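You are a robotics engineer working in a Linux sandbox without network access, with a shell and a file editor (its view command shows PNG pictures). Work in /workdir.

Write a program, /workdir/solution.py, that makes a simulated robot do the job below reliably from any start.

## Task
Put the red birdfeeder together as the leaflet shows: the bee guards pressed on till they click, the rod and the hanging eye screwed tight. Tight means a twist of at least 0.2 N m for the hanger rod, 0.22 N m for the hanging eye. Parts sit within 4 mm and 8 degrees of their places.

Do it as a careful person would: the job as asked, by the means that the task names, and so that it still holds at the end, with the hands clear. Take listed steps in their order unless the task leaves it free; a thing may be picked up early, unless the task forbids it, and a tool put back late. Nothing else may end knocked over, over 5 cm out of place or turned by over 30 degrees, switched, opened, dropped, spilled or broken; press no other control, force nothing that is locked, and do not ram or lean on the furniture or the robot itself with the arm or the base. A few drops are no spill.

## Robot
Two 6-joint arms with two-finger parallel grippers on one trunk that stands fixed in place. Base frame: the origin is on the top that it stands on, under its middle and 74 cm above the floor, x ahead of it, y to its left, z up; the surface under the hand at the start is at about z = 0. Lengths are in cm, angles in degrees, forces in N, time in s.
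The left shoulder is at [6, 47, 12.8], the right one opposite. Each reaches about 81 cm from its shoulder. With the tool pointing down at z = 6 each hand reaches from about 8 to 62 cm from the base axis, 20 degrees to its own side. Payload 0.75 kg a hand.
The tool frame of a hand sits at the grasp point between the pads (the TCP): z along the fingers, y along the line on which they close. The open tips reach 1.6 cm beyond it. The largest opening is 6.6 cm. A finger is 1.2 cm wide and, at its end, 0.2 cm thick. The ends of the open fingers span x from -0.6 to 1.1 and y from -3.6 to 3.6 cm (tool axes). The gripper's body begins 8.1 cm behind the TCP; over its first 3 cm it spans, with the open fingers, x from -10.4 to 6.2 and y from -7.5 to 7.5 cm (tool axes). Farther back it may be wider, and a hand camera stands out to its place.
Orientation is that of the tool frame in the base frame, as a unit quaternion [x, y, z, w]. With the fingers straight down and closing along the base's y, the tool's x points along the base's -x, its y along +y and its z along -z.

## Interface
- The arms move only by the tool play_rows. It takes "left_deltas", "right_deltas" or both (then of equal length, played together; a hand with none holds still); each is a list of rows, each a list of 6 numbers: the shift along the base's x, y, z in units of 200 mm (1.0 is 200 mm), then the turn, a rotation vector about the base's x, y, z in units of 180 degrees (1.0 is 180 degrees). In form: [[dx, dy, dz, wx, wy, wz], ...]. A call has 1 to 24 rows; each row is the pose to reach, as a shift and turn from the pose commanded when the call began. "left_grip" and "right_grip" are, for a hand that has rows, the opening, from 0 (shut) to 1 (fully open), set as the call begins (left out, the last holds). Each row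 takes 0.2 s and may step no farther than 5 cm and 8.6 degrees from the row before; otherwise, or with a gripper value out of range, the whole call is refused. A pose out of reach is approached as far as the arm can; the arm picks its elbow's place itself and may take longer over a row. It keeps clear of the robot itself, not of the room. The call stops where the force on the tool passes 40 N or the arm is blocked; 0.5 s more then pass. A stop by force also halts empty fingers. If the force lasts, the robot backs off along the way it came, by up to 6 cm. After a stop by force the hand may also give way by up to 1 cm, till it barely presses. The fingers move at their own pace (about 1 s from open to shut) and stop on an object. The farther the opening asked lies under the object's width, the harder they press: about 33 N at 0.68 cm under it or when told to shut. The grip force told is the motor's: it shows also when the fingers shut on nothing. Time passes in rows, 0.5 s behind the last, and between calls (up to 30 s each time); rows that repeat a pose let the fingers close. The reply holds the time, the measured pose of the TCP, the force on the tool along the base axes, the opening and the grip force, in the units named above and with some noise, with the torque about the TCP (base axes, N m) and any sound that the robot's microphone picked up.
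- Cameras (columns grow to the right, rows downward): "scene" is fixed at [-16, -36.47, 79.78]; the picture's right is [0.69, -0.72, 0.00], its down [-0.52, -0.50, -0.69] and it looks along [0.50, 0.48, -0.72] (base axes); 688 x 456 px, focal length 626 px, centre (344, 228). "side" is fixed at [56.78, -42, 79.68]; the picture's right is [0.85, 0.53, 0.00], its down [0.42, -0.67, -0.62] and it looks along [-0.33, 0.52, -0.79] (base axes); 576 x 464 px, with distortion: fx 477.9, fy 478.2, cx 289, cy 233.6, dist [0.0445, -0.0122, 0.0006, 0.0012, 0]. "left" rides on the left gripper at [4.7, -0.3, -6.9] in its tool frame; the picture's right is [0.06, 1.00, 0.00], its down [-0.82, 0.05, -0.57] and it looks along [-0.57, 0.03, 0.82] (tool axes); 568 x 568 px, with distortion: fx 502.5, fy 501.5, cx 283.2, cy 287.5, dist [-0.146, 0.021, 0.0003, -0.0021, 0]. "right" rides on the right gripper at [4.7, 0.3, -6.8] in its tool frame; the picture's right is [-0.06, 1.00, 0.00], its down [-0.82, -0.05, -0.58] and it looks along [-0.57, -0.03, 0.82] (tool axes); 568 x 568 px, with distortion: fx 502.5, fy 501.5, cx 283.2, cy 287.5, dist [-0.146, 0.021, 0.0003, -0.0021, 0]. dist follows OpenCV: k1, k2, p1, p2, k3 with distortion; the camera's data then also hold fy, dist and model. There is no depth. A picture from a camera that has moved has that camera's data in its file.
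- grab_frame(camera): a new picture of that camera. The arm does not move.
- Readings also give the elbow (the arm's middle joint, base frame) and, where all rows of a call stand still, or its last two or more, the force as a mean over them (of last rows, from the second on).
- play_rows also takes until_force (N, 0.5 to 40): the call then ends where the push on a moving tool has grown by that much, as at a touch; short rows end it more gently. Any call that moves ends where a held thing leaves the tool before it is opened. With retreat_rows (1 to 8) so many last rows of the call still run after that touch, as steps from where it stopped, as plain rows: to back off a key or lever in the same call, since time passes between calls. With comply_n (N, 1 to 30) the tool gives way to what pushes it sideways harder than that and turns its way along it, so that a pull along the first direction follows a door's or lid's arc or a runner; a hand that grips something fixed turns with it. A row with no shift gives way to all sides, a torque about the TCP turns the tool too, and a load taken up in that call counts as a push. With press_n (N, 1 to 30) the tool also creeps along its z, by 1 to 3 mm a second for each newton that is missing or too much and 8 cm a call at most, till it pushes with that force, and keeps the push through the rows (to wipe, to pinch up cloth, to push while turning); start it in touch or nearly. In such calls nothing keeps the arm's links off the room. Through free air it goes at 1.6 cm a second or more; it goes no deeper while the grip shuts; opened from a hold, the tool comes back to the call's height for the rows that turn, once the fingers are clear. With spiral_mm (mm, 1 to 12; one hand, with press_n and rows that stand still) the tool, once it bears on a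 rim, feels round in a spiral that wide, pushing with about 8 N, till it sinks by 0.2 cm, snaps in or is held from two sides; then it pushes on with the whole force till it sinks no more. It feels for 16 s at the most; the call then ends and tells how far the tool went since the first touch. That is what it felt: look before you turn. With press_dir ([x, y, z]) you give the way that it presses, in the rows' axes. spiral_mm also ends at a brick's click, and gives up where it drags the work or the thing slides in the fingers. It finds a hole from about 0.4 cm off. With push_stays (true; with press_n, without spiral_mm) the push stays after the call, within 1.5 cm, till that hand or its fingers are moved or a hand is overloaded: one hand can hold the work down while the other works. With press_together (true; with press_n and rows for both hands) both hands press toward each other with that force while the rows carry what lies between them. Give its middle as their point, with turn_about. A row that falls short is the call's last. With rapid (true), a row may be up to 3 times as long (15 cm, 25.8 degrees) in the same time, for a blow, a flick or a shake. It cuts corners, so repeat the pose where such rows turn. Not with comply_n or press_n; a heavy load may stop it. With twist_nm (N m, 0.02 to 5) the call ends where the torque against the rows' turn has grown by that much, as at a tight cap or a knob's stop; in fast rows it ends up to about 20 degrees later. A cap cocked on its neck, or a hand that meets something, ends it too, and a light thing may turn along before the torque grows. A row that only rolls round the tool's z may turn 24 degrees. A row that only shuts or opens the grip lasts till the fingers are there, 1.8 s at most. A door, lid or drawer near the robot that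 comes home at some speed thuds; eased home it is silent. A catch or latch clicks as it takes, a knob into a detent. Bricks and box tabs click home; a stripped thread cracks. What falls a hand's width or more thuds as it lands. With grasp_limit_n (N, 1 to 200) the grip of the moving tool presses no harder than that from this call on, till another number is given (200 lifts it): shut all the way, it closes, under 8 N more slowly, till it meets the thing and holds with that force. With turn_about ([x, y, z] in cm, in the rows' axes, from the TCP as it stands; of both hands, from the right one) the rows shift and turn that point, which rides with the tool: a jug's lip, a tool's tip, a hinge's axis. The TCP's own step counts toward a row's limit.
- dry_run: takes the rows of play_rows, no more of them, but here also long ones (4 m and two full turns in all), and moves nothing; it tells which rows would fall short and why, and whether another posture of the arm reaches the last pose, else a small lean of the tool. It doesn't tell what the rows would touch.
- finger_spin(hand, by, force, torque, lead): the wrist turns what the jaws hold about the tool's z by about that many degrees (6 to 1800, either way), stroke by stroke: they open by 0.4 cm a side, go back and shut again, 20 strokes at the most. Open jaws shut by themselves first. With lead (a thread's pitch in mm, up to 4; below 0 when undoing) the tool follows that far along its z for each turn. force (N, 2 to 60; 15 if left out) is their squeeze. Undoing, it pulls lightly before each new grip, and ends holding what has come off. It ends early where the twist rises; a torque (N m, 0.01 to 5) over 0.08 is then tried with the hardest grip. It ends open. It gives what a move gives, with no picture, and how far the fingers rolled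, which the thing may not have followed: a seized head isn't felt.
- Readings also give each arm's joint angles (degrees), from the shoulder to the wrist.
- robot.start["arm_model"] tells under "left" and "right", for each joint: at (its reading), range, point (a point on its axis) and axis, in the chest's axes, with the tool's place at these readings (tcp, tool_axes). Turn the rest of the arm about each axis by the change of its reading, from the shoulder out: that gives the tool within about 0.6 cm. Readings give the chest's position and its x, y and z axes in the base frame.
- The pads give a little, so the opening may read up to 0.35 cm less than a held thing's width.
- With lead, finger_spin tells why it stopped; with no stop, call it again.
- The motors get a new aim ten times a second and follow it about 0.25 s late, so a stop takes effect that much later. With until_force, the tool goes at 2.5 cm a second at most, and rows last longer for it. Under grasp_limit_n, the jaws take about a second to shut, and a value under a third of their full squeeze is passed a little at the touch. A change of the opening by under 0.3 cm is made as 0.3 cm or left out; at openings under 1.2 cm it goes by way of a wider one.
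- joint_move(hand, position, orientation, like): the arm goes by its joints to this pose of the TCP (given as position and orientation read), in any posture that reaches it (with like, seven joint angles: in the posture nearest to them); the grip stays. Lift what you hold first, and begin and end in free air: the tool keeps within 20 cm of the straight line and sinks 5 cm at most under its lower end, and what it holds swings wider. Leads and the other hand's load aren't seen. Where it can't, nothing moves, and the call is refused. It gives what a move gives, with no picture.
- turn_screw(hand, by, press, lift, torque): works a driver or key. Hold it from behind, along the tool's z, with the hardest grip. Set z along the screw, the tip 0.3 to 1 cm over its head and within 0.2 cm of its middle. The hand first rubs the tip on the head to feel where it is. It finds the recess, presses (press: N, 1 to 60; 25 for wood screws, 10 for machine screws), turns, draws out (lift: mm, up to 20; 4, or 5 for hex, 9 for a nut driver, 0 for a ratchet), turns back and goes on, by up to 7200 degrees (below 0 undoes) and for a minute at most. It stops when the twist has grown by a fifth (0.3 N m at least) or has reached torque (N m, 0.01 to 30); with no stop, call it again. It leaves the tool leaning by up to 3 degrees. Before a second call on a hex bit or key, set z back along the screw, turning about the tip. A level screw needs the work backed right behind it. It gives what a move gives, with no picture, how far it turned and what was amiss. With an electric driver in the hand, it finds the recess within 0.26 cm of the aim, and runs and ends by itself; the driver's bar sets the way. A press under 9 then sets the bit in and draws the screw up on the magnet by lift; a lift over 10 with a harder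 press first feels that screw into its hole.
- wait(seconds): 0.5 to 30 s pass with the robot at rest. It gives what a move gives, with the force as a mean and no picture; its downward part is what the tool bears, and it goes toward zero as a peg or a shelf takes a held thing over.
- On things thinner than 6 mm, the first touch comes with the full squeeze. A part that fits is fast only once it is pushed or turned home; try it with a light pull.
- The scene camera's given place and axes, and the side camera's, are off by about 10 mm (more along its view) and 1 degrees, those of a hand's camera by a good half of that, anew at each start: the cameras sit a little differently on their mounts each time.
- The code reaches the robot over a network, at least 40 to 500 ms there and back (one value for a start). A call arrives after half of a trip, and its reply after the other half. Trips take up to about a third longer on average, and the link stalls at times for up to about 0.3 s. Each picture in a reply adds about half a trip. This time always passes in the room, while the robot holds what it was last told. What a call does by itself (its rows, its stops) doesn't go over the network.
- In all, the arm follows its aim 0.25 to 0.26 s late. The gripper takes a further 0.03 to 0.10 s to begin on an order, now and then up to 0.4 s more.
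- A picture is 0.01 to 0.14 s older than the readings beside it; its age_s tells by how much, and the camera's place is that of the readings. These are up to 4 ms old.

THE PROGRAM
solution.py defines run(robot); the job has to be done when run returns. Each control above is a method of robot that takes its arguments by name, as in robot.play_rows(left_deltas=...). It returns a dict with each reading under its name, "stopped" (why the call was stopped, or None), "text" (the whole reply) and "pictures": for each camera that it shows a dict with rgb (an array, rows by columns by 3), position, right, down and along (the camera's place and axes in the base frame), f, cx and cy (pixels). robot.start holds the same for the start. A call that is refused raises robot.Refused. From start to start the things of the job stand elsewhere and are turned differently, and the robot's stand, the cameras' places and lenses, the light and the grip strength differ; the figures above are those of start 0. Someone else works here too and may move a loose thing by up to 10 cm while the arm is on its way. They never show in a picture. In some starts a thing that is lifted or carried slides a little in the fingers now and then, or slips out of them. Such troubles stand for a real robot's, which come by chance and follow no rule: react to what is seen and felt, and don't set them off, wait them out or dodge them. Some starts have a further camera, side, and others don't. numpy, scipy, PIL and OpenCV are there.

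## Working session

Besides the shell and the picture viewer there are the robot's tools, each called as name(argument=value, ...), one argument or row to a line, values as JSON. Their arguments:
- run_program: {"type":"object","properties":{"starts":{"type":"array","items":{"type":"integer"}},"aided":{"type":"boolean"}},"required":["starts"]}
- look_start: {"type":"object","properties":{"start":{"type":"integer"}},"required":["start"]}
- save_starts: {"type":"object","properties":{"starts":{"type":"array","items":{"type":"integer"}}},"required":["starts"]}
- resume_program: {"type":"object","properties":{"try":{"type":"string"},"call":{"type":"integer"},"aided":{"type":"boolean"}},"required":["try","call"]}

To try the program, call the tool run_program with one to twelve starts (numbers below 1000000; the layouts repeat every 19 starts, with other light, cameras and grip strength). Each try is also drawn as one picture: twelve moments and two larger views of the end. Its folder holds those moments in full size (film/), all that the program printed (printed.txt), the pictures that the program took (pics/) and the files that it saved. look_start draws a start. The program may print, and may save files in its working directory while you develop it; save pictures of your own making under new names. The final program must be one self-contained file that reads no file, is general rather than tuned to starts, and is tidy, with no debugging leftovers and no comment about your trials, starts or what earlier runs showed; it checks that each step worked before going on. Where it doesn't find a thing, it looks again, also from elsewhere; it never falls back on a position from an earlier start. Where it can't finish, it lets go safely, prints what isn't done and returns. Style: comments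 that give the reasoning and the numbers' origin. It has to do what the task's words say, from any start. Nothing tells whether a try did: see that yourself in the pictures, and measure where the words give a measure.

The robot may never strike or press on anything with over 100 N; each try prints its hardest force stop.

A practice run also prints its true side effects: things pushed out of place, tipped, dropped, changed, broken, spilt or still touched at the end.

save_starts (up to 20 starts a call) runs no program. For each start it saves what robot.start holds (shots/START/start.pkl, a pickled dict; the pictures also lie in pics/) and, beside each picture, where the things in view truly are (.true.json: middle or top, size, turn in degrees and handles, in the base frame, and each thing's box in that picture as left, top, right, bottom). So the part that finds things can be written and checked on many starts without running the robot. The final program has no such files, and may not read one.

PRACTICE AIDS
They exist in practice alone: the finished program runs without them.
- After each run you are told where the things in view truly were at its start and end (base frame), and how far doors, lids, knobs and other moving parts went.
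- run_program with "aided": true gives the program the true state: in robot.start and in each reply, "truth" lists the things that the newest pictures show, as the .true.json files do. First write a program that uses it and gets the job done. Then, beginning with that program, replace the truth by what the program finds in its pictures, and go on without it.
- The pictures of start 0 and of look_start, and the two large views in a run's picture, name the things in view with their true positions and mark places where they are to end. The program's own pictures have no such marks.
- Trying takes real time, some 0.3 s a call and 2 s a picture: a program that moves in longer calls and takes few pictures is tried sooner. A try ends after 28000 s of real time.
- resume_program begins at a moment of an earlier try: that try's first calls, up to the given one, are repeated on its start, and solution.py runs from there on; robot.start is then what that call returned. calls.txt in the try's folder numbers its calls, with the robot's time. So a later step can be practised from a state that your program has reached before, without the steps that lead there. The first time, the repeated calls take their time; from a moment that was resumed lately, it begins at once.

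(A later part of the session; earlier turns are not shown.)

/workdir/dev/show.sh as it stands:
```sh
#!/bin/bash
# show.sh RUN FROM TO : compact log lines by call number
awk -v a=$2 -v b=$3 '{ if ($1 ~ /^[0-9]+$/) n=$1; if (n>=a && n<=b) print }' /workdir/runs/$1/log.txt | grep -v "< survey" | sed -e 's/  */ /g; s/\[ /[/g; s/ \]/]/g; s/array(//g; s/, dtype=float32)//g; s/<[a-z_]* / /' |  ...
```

```bash
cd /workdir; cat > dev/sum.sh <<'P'
#!/bin/bash
# sum.sh RUNNO : steps with clocks, and troubles
for d in /workdir/runs/$1_start*; do echo -n "${d##*start}: "; grep "STEP\|PRINT\|< insert False\|< tighten\|REFUSED\|Error\|stopped.*\(passed\|block\)" $d/log.txt | awk '/^STEP/{ if ($2==1||$2==3||$2==8||$2==13||$2>=18) printf "[%s@%s]", $2, $5; next} /insert/{printf " miss"; next} /tighten/{printf " t%s", substr($3,1,1); next} {sub("PRINT ",""); sub("Trouble: ",""); printf " {%s}", $0}' | cut -c1-${2:-700}; echo; done
P
chmod +x dev/sum.sh; dev/sum.sh 018; grep -c TROUBLE /tmp/mock.txt; wc -l /tmp/mock.txt; cut -c1-75 /tmp/mock.txt | sort -k3 -t' ' | head -4
```

```text
21: [1@37][3@63] {67 the flower isn't where it was.}[8@96] miss miss miss {138 the bee guard doesn't go on.}[13@169][18@179] miss tT[19@275][20@297] miss miss tT {429 The feeder is put together.}[21@429]

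22: [1@57][3@99][8@127][13@149][18@159] tT[19@250][20@276] tT {397 The feeder is put together.}[21@397]

23: [1@45][3@71][8@99][13@119][18@129] miss tT[19@233][20@252] tT {391 The feeder is put together.}[21@391]

26: [1@47][3@77][8@103][13@128][18@140] tT[19@227] miss[20@261] tT {364 The feeder is put together.}[21@364]

28: [1@47][3@77] miss miss {119 the flower has moved in the fingers.} miss[8@170] miss miss[13@218][18@231] miss tT[19@350] {361 the left arm was stopped on its way.} miss {389 the moat has moved in the fingers.}[20@419] tF tT {549 The feeder is put together.}[21@549] {ENOUGH}

30: [1@37][3@81][8@107][13@128][18@140] {154 the rod has moved in the fingers.} tT[19@250] miss[20@287] {291 the eye isn't where it was.} {299 the eye isn't where it was.} {307 the eye isn't where it was.} {ENOUGH}

0
19 /tmp/mock.txt
5 16 (-0.2, 'juicing bowl', 'eye') (3.8, 'bee guard') q5 28 1850 9s Lco Rfl
8 20 (0.3, 'juicing bowl', 'flower') (0.7, 'bee guard') q5 25 2232 27s Lco 
0 17 (0.6, 'birdfeeder leaflet', 'flower') (6.8, 'bee guard') q5 31 1946 12
10 16 (1.0, 'birdfeeder leaflet', 'rod') (1.6, 'flower') q5 27 1962 6s Lco 
```

```bash
cd /workdir; for s in 21 22 23 26 28 30; do echo "== $s"; grep "tighten\|spin<screw.*twist\|> screw\|crack" runs/018_start$s/log.txt | awk '/> screw/{printf "\n%s:", $5; next} /^> tighten/{printf " T("; next} /^< tighten/{printf ")%s", $3; next} {match($0,/Tz[-0-9.]*/); t=substr($0,RSTART+2,RLENGTH-2); if ($0~/stopped/) t=t"S"; if ($0~/crack/) t=t"CRACK"; printf " %s", t}'; echo; done
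```

```text
== 21

rod: 0.06 0.04 0.10 0.04 0.07 0.08 0.04 -0.05S T( 0.36 0.44)True
eye: 0.05 0.06 0.06 0.05 0.09 0.09 -0.15S T( 0.36 0.41)True
== 22

rod: 0.05 0.06 0.04 0.06 0.06 0.08 0.05 -0.17S T( 0.35 0.41)True
eye: 0.08 0.08 0.07 0.07 0.09 0.07 -0.09S T( 0.34 0.37)True
== 23

rod: 0.07 0.07 0.05 0.06 0.05 0.08 0.06 -0.09S T( 0.41)True
eye: 0.04 0.09 0.07 0.07 0.06 0.10 -0.15S T( 0.30 0.30 0.39)True
== 26

rod: 0.08 0.07 0.10 0.08 0.08 0.09 0.07 0.00S T( 0.33 0.39)True
eye: 0.07 0.03 0.06 0.07 0.10 0.08 -0.12S T( 0.30 0.31 0.32 0.36 0.40)True
== 28

rod: 0.03 0.03 0.02 0.05 0.04 0.04 0.08 -0.11S T( 0.37 0.34)True
eye: 0.06 0.10 0.04 0.06 0.07 0.08 -0.18S T()False -0.07S T( 0.34 0.31 0.39)True
== 30

rod: 0.08 0.06 0.08 0.10 0.04 0.02 0.07 -0.11S T( 0.32 0.44)True
```

```bash
cd /workdir; cat > dev/sh2.sh <<'P'
#!/bin/bash
/workdir/dev/show.sh $1 $2 $3 260 | sed 's/ tl / /; s/Tz[-0-9.]* //; s/{.*}//; s/ guess / /; s/ y[-0-9]* t\([0-9]*\) *$/ t\1/' | grep -v "${4:-XXXX}" | cut -c1-${5:-170}
P
chmod +x dev/sh2.sh; dev/sh2.sh 018_start28 84 120 " aim "; echo; dev/sh2.sh 018_start28 351 390 " aim "
```

```text
 84 146 r sink [52.16 -14.7 2.33] [13.6 8.2] y30 F [3.2 2.4 -1.2] w5.52 
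 85 148 r sink [52.18 -14.71 2.59] [13.8 8.3] y30 F [2.8 2.8 -1.5] w5.52 
 88 151 r sink [52.69 -14.65 2.56] [15. 8.5] y31 F [-3.2 -1.6 0.5] w5.52 
 89 152 r sink [52.73 -14.59 2.25] [15. 8.4] y31 F [-0.6 -0.2 2.] w5.52 
 90 153 r grip [52.71 -14.63 2.19] [15. 8.4] y31 F [-2.5 -1. 3.] w3.32 
 MEAS 91 pick flower held [52.6 -14.59 0.] -> [0.08 -0.05] held:0.82 T[52.5 -14.7 0.] t0
 92 155 r lift [52.82 -14.51 3.85] [14.5 8.3] y30 F [0.2 0.1 -2.] w3.32 foot [52.72 -14.55 1.66] T[52.6 -14.5 1.7] t0
> sight 92 right [29.94 4.3 -0.] lean16
 93 159 r travel [30.34 4.5 10.39] [8. 13.6] y60 F [-1. -3. -0.4] w3.20 foot [30.25 4.38 8.21] T[30.2 4.5 8.1] t1
 MEAS 94 sight flower held [30.28 4.46 8.2] -> [0.04 0.11] held:0.59 T[30.2 4.5 8.1] t1
 MEAS 94 sight peg [29.94 4.3 -0.] -> [0.09 0.1] hole:0.59,0.94 probe:1000.00 T[33.8 7.3 0.] t0
> insert 94 right [30.03 4.4 5.4] lean16
 95 160 r approach [30.33 4.65 8.67] [8.4 15.] y60 F [2. 5.2 -0.3] w3.20 foot [30.25 4.59 6.48] T[30.2 4.7 6.4] t3
 96 161 r sink [30.31 4.57 8.36] [8.3 14.6] y60 F [-0.3 -2.1 1.5] w3.20 foot [30.23 4.5 6.17] T[30.1 4.6 6.1] t2
 97 162 r sink [30.31 4.58 8.25] [8.3 14.6] y60 F [0. -0.9 1.] w3.20 foot [30.23 4.51 6.06] T[30.1 4.6 5.9] t2
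 101 167 r sink [30.27 4.61 7.73] [8. 14.2] y60 F [-1.1 -4.2 8.5] w3.20 foot [30.17 4.53 5.54] T[30.1 4.6 5.4] t2
 insert False
 102 168 r sink [30.17 4.48 7.72] [7.8 13.9] y60 F [-0.1 -1.3 -0.1] w3.20 foot [30.07 4.38 5.53] T[30. 4.5 5.4] t2
 103 169 r sink [30.21 4.56 7.76] [7.9 14.1] y60 F [1. 2.9 -0.4] w3.20 foot [30.11 4.47 5.57] T[30. 4.6 5.5] t2
 104 170 r sink [30.17 4.49 7.75] [7.8 13.9] y60 F [0.9 1.5 -2.] w3.20 foot [30.06 4.39 5.56] T[30. 4.5 5.5] t2
> sight 104 right [29.94 4.3 -0.] lean16
 105 172 r travel [30.6 4.76 10.7] [8.1 14.4] y60 F [0.5 1.1 1.4] w3.20 foot [30.51 4.68 8.51] T[30.4 4.8 8.4] t2
 MEAS 106 sight flower held [30.56 4.72 8.47] -> [0.05 0.1] held:0.50 T[30.4 4.8 8.4] t2
 MEAS 106 sight peg [29.94 4.3 -0.] -> [0.07 0.06] hole:0.58,0.92 probe:1000.00 T[33.8 7.3 0.] t0
> insert 106 right [30.01 4.36 5.4] lean16
 107 174 r approach [30.18 4.46 8.6] [8.4 14.4] y60 F [3.6 4.9 0.] w3.20 foot [30.1 4.38 6.41] T[30. 4.5 6.3] t2
 108 175 r sink [30.14 4.45 8.51] [8.4 14.4] y60 F [-0.3 -0.7 0.9] w3.20 foot [30.06 4.37 6.32] T[30. 4.5 6.2] t2
 109 176 r sink [30.01 4.4 8.02] [7.9 13.8] y60 F [-0.8 -1.7 0.2] w3.20 foot [29.91 4.3 5.83] T[29.8 4.4 5.7] t2
 113 180 r sink [30.12 4.5 7.69] [8.2 14.] y60 F [-1.3 -3.1 6.3] w3.20 foot [30.03 4.41 5.51] T[29.9 4.5 5.5] t2
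 114 182 r sink [30.19 4.64 7.62] [8.1 14.] y60 F [-1.1 -4.8 13.5] w3.20 foot [30.1 4.54 5.44] T[30. 4.5 5.4] t3
 insert False
 115 183 r sink [30.18 4.62 7.62] [8. 14.1] y60 F [1. 0.4 4.8] w3.20 foot [30.09 4.53 5.44] T[29.9 4.5 5.4] t3
 116 184 r sink [30.05 4.45 7.5] [7.8 13.8] y60 F [2. 3.8 2.7] w3.20 foot [29.95 4.34 5.31] T[29.8 4.4 5.2] t3
 117 185 r sink [30.01 4.42 7.72] [7.9 13.9] y60 F [3.5 3.8 -0.3] w3.20 foot [29.91 4.32 5.53] T[29.8 4.4 5.4] t3
> sight 117 right [29.94 4.3 -0.] lean16
 118 187 r travel [30.68 4.79 10.69] [8.1 14.2] y60 F [-0.1 1.6 2.2] w3.20 foot [30.59 4.69 8.5] T[30.5 4.7 8.4] t3
 MEAS 119 sight flower held [30.62 4.72 8.45] -> [0.07 0.1] held:0.67 T[30.5 4.7 8.4] t3
PRINT 119 Trouble: the flower has moved in the fingers.
> recover 119
 120 188 r grip [30.7 4.75 10.6] [8.1 14.2] y60 F [-0.7 0.6 0.7] w3.20 foot [30.61 4.66 8.41] T[30.5 4.7 8.3] t3

 351 526 l travel [35.84 36.74 8.89] [1.2 -0.2] y-15 F [3.4 -0.2 0.1] w6.60 
 MEAS 353 pick moat [36.4 37.12 -0.] -> [0.09 -0.02] body:0.83 hole:0.76,0.94 probe:1.67 T[36.2 37.1 0.] t0
 354 528 l approach [37.01 36.93 3.57] [0.7 -0.4] y-15 F [1. -0.2 1.6] w6.60 
 355 530 l sink [37.06 36.95 3.47] [0.7 -0.4] y-15 F [0.1 -0.5 0.7] w6.60 
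 357 532 l sink [36.71 37.12 2.98] [-0.5 0.2] y-14 F [-0.1 -0.2 1.3] w6.60 
 358 534 l grip [36.72 37.11 2.94] [-0.5 0.1] y-14 F [-0.7 0.4 4.1] w4.80 
 MEAS 359 pick moat held [36.49 37.1 -0.] -> [0.03 0.02] held:0.82 T[36.2 37.1 0.] t0
 360 535 l lift [36.65 37.21 5.04] [-0.5 0.4] y-14 F [-0.3 0.2 -2.5] w4.80 foot [36.47 37.23 2.13] T[36.2 37.2 2.1] t0
> sight 360 left [33.76 7.6 0.] lean0
 361 538 l travel [34.17 25.41 10.7] [-0.7 0.3] y-43 F [-2.6 2.2 -0.6] w0.00 foot [34. 25.51 7.8] T[34.7 30.1 0.] y75 t0 stopped in row 7 (left hand): the held thing left
PRINT 361 Trouble: the left arm was stopped on its way.
> recover 361
 362 539 l grip [34.13 25.3 10.7] [-0.8 0.1] y-43 F [0. -1.2 0.1] w0.00 foot [33.95 25.39 7.79] T[34.7 30.1 0.] t0
 363 540 l grip [34.16 25.35 10.7] [-0.6 0.4] y-43 F [0. -0.4 0.] w2.20 
 364 541 l recover [33.98 25.47 11.81] [-1. 0.5] y-43 F [0.2 -0.1 -2.1] w2.20 
> search 365 moat [33.95 25.39 0.]
 366 544 l travel [34.84 24.7 19.32] [-17.3 16.4] y-45 F [-3.7 2.4 -1.5] w6.56 
> pick 367 left moat[34.84 30.14 -0.] lean0
 368 548 l travel [35.43 30.42 8.18] [-0. 0.3] y-30 F [2.7 -1.9 0.1] w6.56 
 MEAS 370 pick moat [34.84 30.14 -0.] -> [0.08 -0.03] body:0.85 hole:0.72,0.92 probe:1.66 T[34.7 30.1 0.] t0
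 371 550 l approach [35.41 29.65 4.16] [1.6 -1.1] y-30 F [0.5 -0.5 1.8] w6.56 
 372 552 l sink [35.06 29.72 3.4] [0.5 -0.3] y-30 F [-1.2 1.4 2.1] w6.56 
 375 555 l sink [35.3 29.85 3.22] [1.2 0.4] y-31 F [0.3 0.6 0.2] w6.56 
 376 557 l grip [35.28 29.82 3.18] [1.2 0.5] y-31 F [0.4 0.4 4.6] w4.72 
 MEAS 377 pick moat held [34.92 30.11 -0.] -> [-0.04 -0.03] held:0.83 T[34.6 30.1 0.] t0
 378 559 l lift [35.28 29.7 5.09] [0.9 0.3] y-31 F [0. 0.3 -2.4] w4.72 foot [34.85 29.92 1.95] T[34.6 29.9 1.9] t0
> sight 378 left [33.8 7.22 0.] lean0
 379 562 l travel [30.23 5.27 20.59] [-0. 0.2] y-90 F [2.3 -2.9 1.4] w4.72 foot [30.16 5.79 17.47] T[30.1 5.8 17.3] t3
 MEAS 380 sight moat held [30.23 5.79 17.35] -> [0.06 -0.07] held:0.77 T[30.1 5.8 17.2] t3
 MEAS 380 sight rod's top [33.8 7.22 0.] -> [-0.05 -0.05] body:0.70 probe:3.33 T[33.6 7.2 0.] t0
> insert 380 left [33.76 7.17 16.5] lean0
 381 564 l approach [33.8 6.8 20.76] [0.6 -1.] y-90 F [-1.8 2.7 -0.8] w4.72 foot [33.76 7.27 17.62] T[33.7 7.3 17.5] t2
 382 565 l sink [33.85 6.73 20.12] [0.1 -0.3] y-90 F [-2.5 4. -2.9] w4.72 foot [33.78 7.23 16.99] T[33.7 7.2 16.8] t3
 383 567 l sink [33.93 6.54 19.38] [-0.6 0.4] y-90 F [-3.6 4.1 3.5] w4.72 foot [33.83 7.07 16.26] T[33.8 7.1 16.1] t4
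 384 568 l sink [33.94 6.42 19.34] [-0.9 0.5] y-90 F [-5.4 5.2 10.3] w4.72 foot [33.81 6.97 16.22] T[33.8 7. 16.] t7
 insert False
 385 569 l sink [33.97 6.41 19.35] [-0.9 0.4] y-90 F [-0.1 -2.8 1.7] w4.72 foot [33.85 6.95 16.22] T[33.8 7. 16.] t7
 386 570 l sink [34.04 6.57 19.96] [-0.1 -0.3] y-90 F [4. -5.4 1.2] w4.72 foot [33.96 7.07 16.83] T[33.9 7.1 16.6] t6
 387 571 l sink [33.98 6.59 20.22] [0.1 -0.3] y-90 F [2.8 -4.1 1.] w4.72 foot [33.92 7.09 17.09] T[33.9 7.1 16.9] t5
> sight 387 left [33.8 7.22 0.] lean0
 388 573 l travel [29.82 5.01 20.49] [-0.3 0.2] y-90 F [3.2 -5.4 1.] w4.72 foot [29.73 5.54 17.37] T[29.7 5.6 17.1] t6
 MEAS 389 sight moat held [29.79 5.55 17.33] -> [0.07 -0.13] held:0.84 T[29.7 5.6 17.1] t6
PRINT 389 Trouble: the moat has moved in the fingers.
> recover 389
 390 574 l grip [29.82 5.04 20.5] [-0.3 0.2] y-90 F [3.3 -5.1 1.1] w4.72 foot [29.74 5.57 17.37] T[29.7 5.6 17.2] t6
```

```bash
cd /workdir && wc -l src/* && ls runs | tail -5
```

```text
   62 src/10_head.py
  299 src/20_arm.py
   73 src/30_shot.py
  214 src/40_find.py
   81 src/50_calibrate.py
  139 src/60_room.py
  230 src/70_hands.py
  397 src/80_job.py
 1495 total
018_start22
018_start23
018_start26
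018_start28
018_start30
```

```bash
cd /workdir && cat src/70_hands*
```

```text
# ------------------------------------------------------- looking and carrying

# The first look round, for either arm: bearing from its shoulder toward the other arm, distance and
# height of the TCP, and the hand's roll and lean. The views overlap and differ in every joint, as
# the calibration needs, and stay above the tallest loose part. The first is also the arm's rest.
VIEWS = [(5, 30, 25, 0, -10), (22, 21, 24, 70, -10), (40, 45, 20, 100, 0), (35, 35, 24, 0, -14),
         (62, 46, 20, -70, 0), (64, 50, 19, -160, -18), (57, 34, 25, 0, -15), (78, 31, 22, 0, -5)]
MORE_VIEWS = [(28, 38, 22, -60, -10), (48, 26, 23, 50, -15), (50, 44, 21, 30, -20), (68, 38, 22, 110, -10)]
# Where to look for what is missing; one picture shows some 12 cm to all sides.
SPOTS = [np.array([x, y, 0.0]) for x in (10, 24, 38, 52) for y in range(-36, 55, 15) if x > 10 or abs(y) < 38]
# The lying eye is taken by its ring with the hand leaning one way, and stood up by leaning it the
# other way. The body stays 3 cm over the table in both; the eye rights itself by the last 5 degrees.
TILTED, RAISED = (np.array([[tool_axes(yaw, lean) for yaw in YAWS]]) for lean in (-32, 53))


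def view(arm, way, far, z, roll, lean):
    inward = -np.sign(arm.shoulder[1])
    return at_height(arm.shoulder + far * heading(inward * way), z), tool_axes(inward * (way + roll), lean)


class Hands:
    """Both arms at the table: they find, pick up, carry and put down. One works while the other rests."""

    def __init__(self, robot):
        self.arms = [Arm(robot, side) for side in ("left", "right")]
        self.room = Room(self.arms)
        self.busy = None
        self.kinds = [DISH, COVER, FLOWER, GUARD, ROD, MOAT, LYING_EYE]
        self.loose = {kind.name: 5 if kind in (FLOWER, GUARD) else 1 for kind in self.kinds}     # what should be there

    def travel(self, arm, p, R, opening=None):
        if self.busy not in (None, arm):
            self.rest(self.busy)
        self.busy = arm
        if arm.follow(self.room.way(arm, (p, R)), opening)["stopped"]:
            raise Trouble(f"the {arm.side} arm was stopped on its way")

    def rest(self, arm):
        self.travel(arm, *view(arm, *VIEWS[0]), 6.6)
        self.busy = None

    def nearest(self, spot):
        return min(self.arms, key=lambda arm: apart(arm.shoulder, spot))

    def known(self, kind):
        return [part for part in self.room.parts if part.kind.name == kind.name and part.sightings]

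    def note(self, shot):
        """Take the parts that a picture shows into the room."""
        found = [part for kind in self.kinds if self.loose[kind.name] for part in kind.find(shot)]
        for part in found:
            # The eye fits both of its poses a little, and what sits on the feeder seems to lie behind it.
            if any(other.kind.name == part.kind.name and other.fit > part.fit and not part.kind.round for other in found):
                continue
            seen_at = part.place + (shot.c - part.place) * 5 / shot.c[2]
            if part.kind is not DISH and any(apart(seen_at, dish.place) < COVER.radius for dish in self.known(DISH)):
                continue
            alike = [old for old in self.room.parts if old.kind.name == part.kind.name]
            same = [old for old in alike if apart(old.place, part.place) < 1.5] or [old for old in alike if not old.sightings]
            if same:
                part.sightings += same[0].sightings
                vars(same[0]).update(vars(part))
            else:
                self.room.parts.append(part)

    def weed(self):
        """Where more parts were seen than there should be, keep the best attested."""
        for kind in self.kinds:
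            for part in sorted(self.known(kind), key=lambda part: -part.sightings - part.fit)[self.loose[kind.name]:]:
                self.room.parts.remove(part)

    def survey(self):
        """Look the table over, calibrate the arms by what they saw, and find the parts."""
        shots = []
        for arm in self.arms:
            arm.reckon()
            self.rest(arm)
        for views in (VIEWS, MORE_VIEWS):
            for arm in self.arms:
                for numbers in views:
                    self.travel(arm, *view(arm, *numbers), 6.6)
                    shots.append(arm.look())
            # The second round starts from the first one's result, and so pairs the sightings better.
            calibrate(self.arms, shots, (6, 4, 2.5, 1.5, 0.8))
            if calibrate(self.arms, shots, (0.8, 0.4, 0.2)).min() >= 12:
                break
        for shot in shots:
            self.note(shot)
        self.weed()
        self.room.chart(shots)
        for kind in self.kinds:
            self.search(kind, SPOTS[2])

    def regard(self, arm, spot, distance):
        """A picture of a spot, from as steeply above as suits the arm, and clear of the fingers."""
        sight = AXES @ unit(np.array([-0.47, 0, 1]))
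        p = spot - distance * sight - AXES @ arm.camera[0]
        roll = wrap(YAWS - bearing(spot - arm.shoulder)) - arm.roll(*arm.pose())
        cost = self.room.cost(arm, p, AXES, hand(6.6)) + 6 * (1 + sight[..., 2]) + abs(roll) / 200
        if not np.isfinite(cost.min()):
            raise Trouble("there is no room to look")
        self.travel(arm, p[least(cost)], AXES[least(cost)], 6.6)
        shot = arm.look()
        self.room.chart([shot])
        return shot

    def search(self, kind, near):
        """Look over the table, from near outward, till no part of this kind is missing."""
        for spot in sorted([near, *SPOTS], key=lambda spot: apart(spot, near)):
            if len(self.known(kind)) >= self.loose[kind.name]:
                break
            arm = self.nearest(spot)
            if self.busy and apart(self.busy.shoulder, spot) < 58:
                arm = self.busy
            try:
                self.note(self.regard(arm, at_height(spot, 0), 28))
            except Trouble:
                continue
        self.room.parts = [part for part in self.room.parts if part.sightings or part.kind.name != kind.name]
        self.weed()

    def candidates(self, kind):
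        """The known parts of a kind, and of them those that two pictures agree on, if there are any."""
        if not self.known(kind):
            self.search(kind, SPOTS[2])
        parts = self.known(kind)
        if not parts:
            raise Trouble(f"no {kind.name} is to be seen")
        return [part for part in parts if part.sightings > 1] or parts

    def pick(self, arm, part, R):
        """Grip a part, measure how it sits in the hand, and lift it."""
        kind = part.kind
        looks = POST if kind is DISH else kind       # from close by, little shows of the dish's rim
        self.travel(arm, part.place + grasp(kind, R) + hover(kind, R), R, 6.6)
        arm.reckon()
        shot = arm.look()
        self.room.chart([shot])
        seen = looks.measure(shot, part.place, 1.2, part.yaw)
        if not seen:
            part.sightings = 0
            raise Trouble(f"the {kind.name} isn't where it was")
        part.place, part.yaw = seen.place, seen.yaw
        if not kind.round:
            R = turn([0, 0, wrap(part.yaw - bearing(-R[:, 0]), 180)]) @ R
        target = part.place + kind.grip[0] * heading(part.yaw) + grasp(kind, R) + R @ kind.pad
        arm.approach(target, kind.pad, R, 0.12, kind.opening)
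        if arm.sink(kind.pad, target[2]) > 0.5:
            raise Trouble(f"the fingers don't get down to the {kind.name}")
        arm.grip(0)
        if abs(arm.width - kind.width) > 0.35:
            raise Trouble(f"the fingers didn't close on the {kind.name} as they should")
        # The part still stands on the table, so one picture tells where it is in the hand.
        seen = looks.measure(arm.look(), part.place, 0.5, part.yaw, held=True) or part
        p, now = arm.pose()
        arm.load, arm.held, arm.upright = part, (seen.place - p) @ now, R
        self.room.parts.remove(part)
        self.lift(arm, 2.0)

    def lift(self, arm, z):
        """Raise the foot of the held part straight up to z."""
        p, R = arm.pose()
        reply = arm.move(arm.within_reach(p + (z - arm.spot(arm.held)[2]) * UP, R), step=1.0)
        if reply["stopped"] or arm.width < 0.8:
            raise Trouble(f"the {arm.load.kind.name} didn't come along")

    def release(self, arm):
        kind, (p, R) = arm.load.kind, arm.pose()
        arm.grip(min(arm.width + 2.2, 6.6))
        arm.load = None
        arm.move(p + hover(kind, R), R, step=2.0)

    def put(self, arm, spot, R):
        part = arm.load
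        self.travel(arm, spot + 2 * UP - R @ arm.held, R)
        arm.approach(spot, arm.held, R, 0.5)
        # The soft arm turns 0.2 cm too far into 2 N, which stands the part squarely on the table.
        if arm.sink(arm.held, -0.2) > 1.2:
            raise Trouble(f"something is in the way under the {part.kind.name}")
        part.place = at_height(arm.spot(arm.held), 0)
        part.yaw += bearing(-R[:, 0]) - bearing(-arm.upright[:, 0])
        part.sightings = 2
        self.room.parts.append(part)
        self.release(arm)

    def put_aside(self, arm):
        """Put down what the hand holds, on the handiest free spot."""
        kind, axes = arm.load.kind, np.array([[turn([0, 0, by]) @ arm.upright for by in YAWS]])
        spots = self.room.free(kind.radius, [])
        cost = self.room.holds(arm, kind, spots, [], axes)[:, 0]
        cost += 0.1 * np.linalg.norm(spots - arm.spot(arm.held), axis=1)[:, None]
        if not np.isfinite(cost).any():
            raise Trouble(f"there is no room to put the {kind.name} down")
        spot, yaw = least(cost)
        self.put(arm, spots[spot], axes[0, yaw])

    def carry(self, part, onward, most=np.inf, stand=False):
        """Move a part to the free spot from which it can best go on, if that costs less than most.

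        onward gives the cost of going on from spots, by spot and by the part's yaw there.
        With stand, the lying eye is stood up on the way.
        """
        kind, before, after = (EYE, TILTED, RAISED) if stand else (part.kind, AXES, AXES)
        spots = self.room.free(kind.radius, [part], step=1.0 if kind is DISH else 2.0)
        later = onward(spots) + 0.03 * np.linalg.norm(spots - part.place, axis=1)[:, None]
        spots, later = spots[later.min(1) < most], later[later.min(1) < most]
        turned = np.rint((part.yaw + 90 * stand + YAWS - YAWS[:, None]) / 15).astype(int) % len(YAWS)
        plan = None
        for arm in self.arms:
            grips = self.room.grips(arm, part, before)
            if len(spots) and grips.min() < most:
                # By spot, lean, the yaw to pick it up with and the yaw to put it down with.
                cost = (grips[..., None] + self.room.holds(arm, kind, spots, [part], after)[:, :, None]
                        + later[:, None, turned])
                if cost.min() < most:
                    most, plan = cost.min(), (arm, *least(cost))
        if not plan:
            return False
        arm, spot, lean, first, second = plan
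        self.pick(arm, part, before[lean, first])
        if part.kind is LYING_EYE and EYE not in self.kinds:
            self.kinds.append(EYE)
        if stand:       # its foot is now the end of its barrel, and its ring spans from pad to pad
            arm.held = arm.held + (1.25 * UP - 2.55 * heading(part.yaw)) @ arm.upright
            arm.upright = tool_axes(part.yaw, 53)
            part.kind, part.yaw = EYE, part.yaw + 90
        self.put(arm, spots[spot], after[lean, second])
        return True
```

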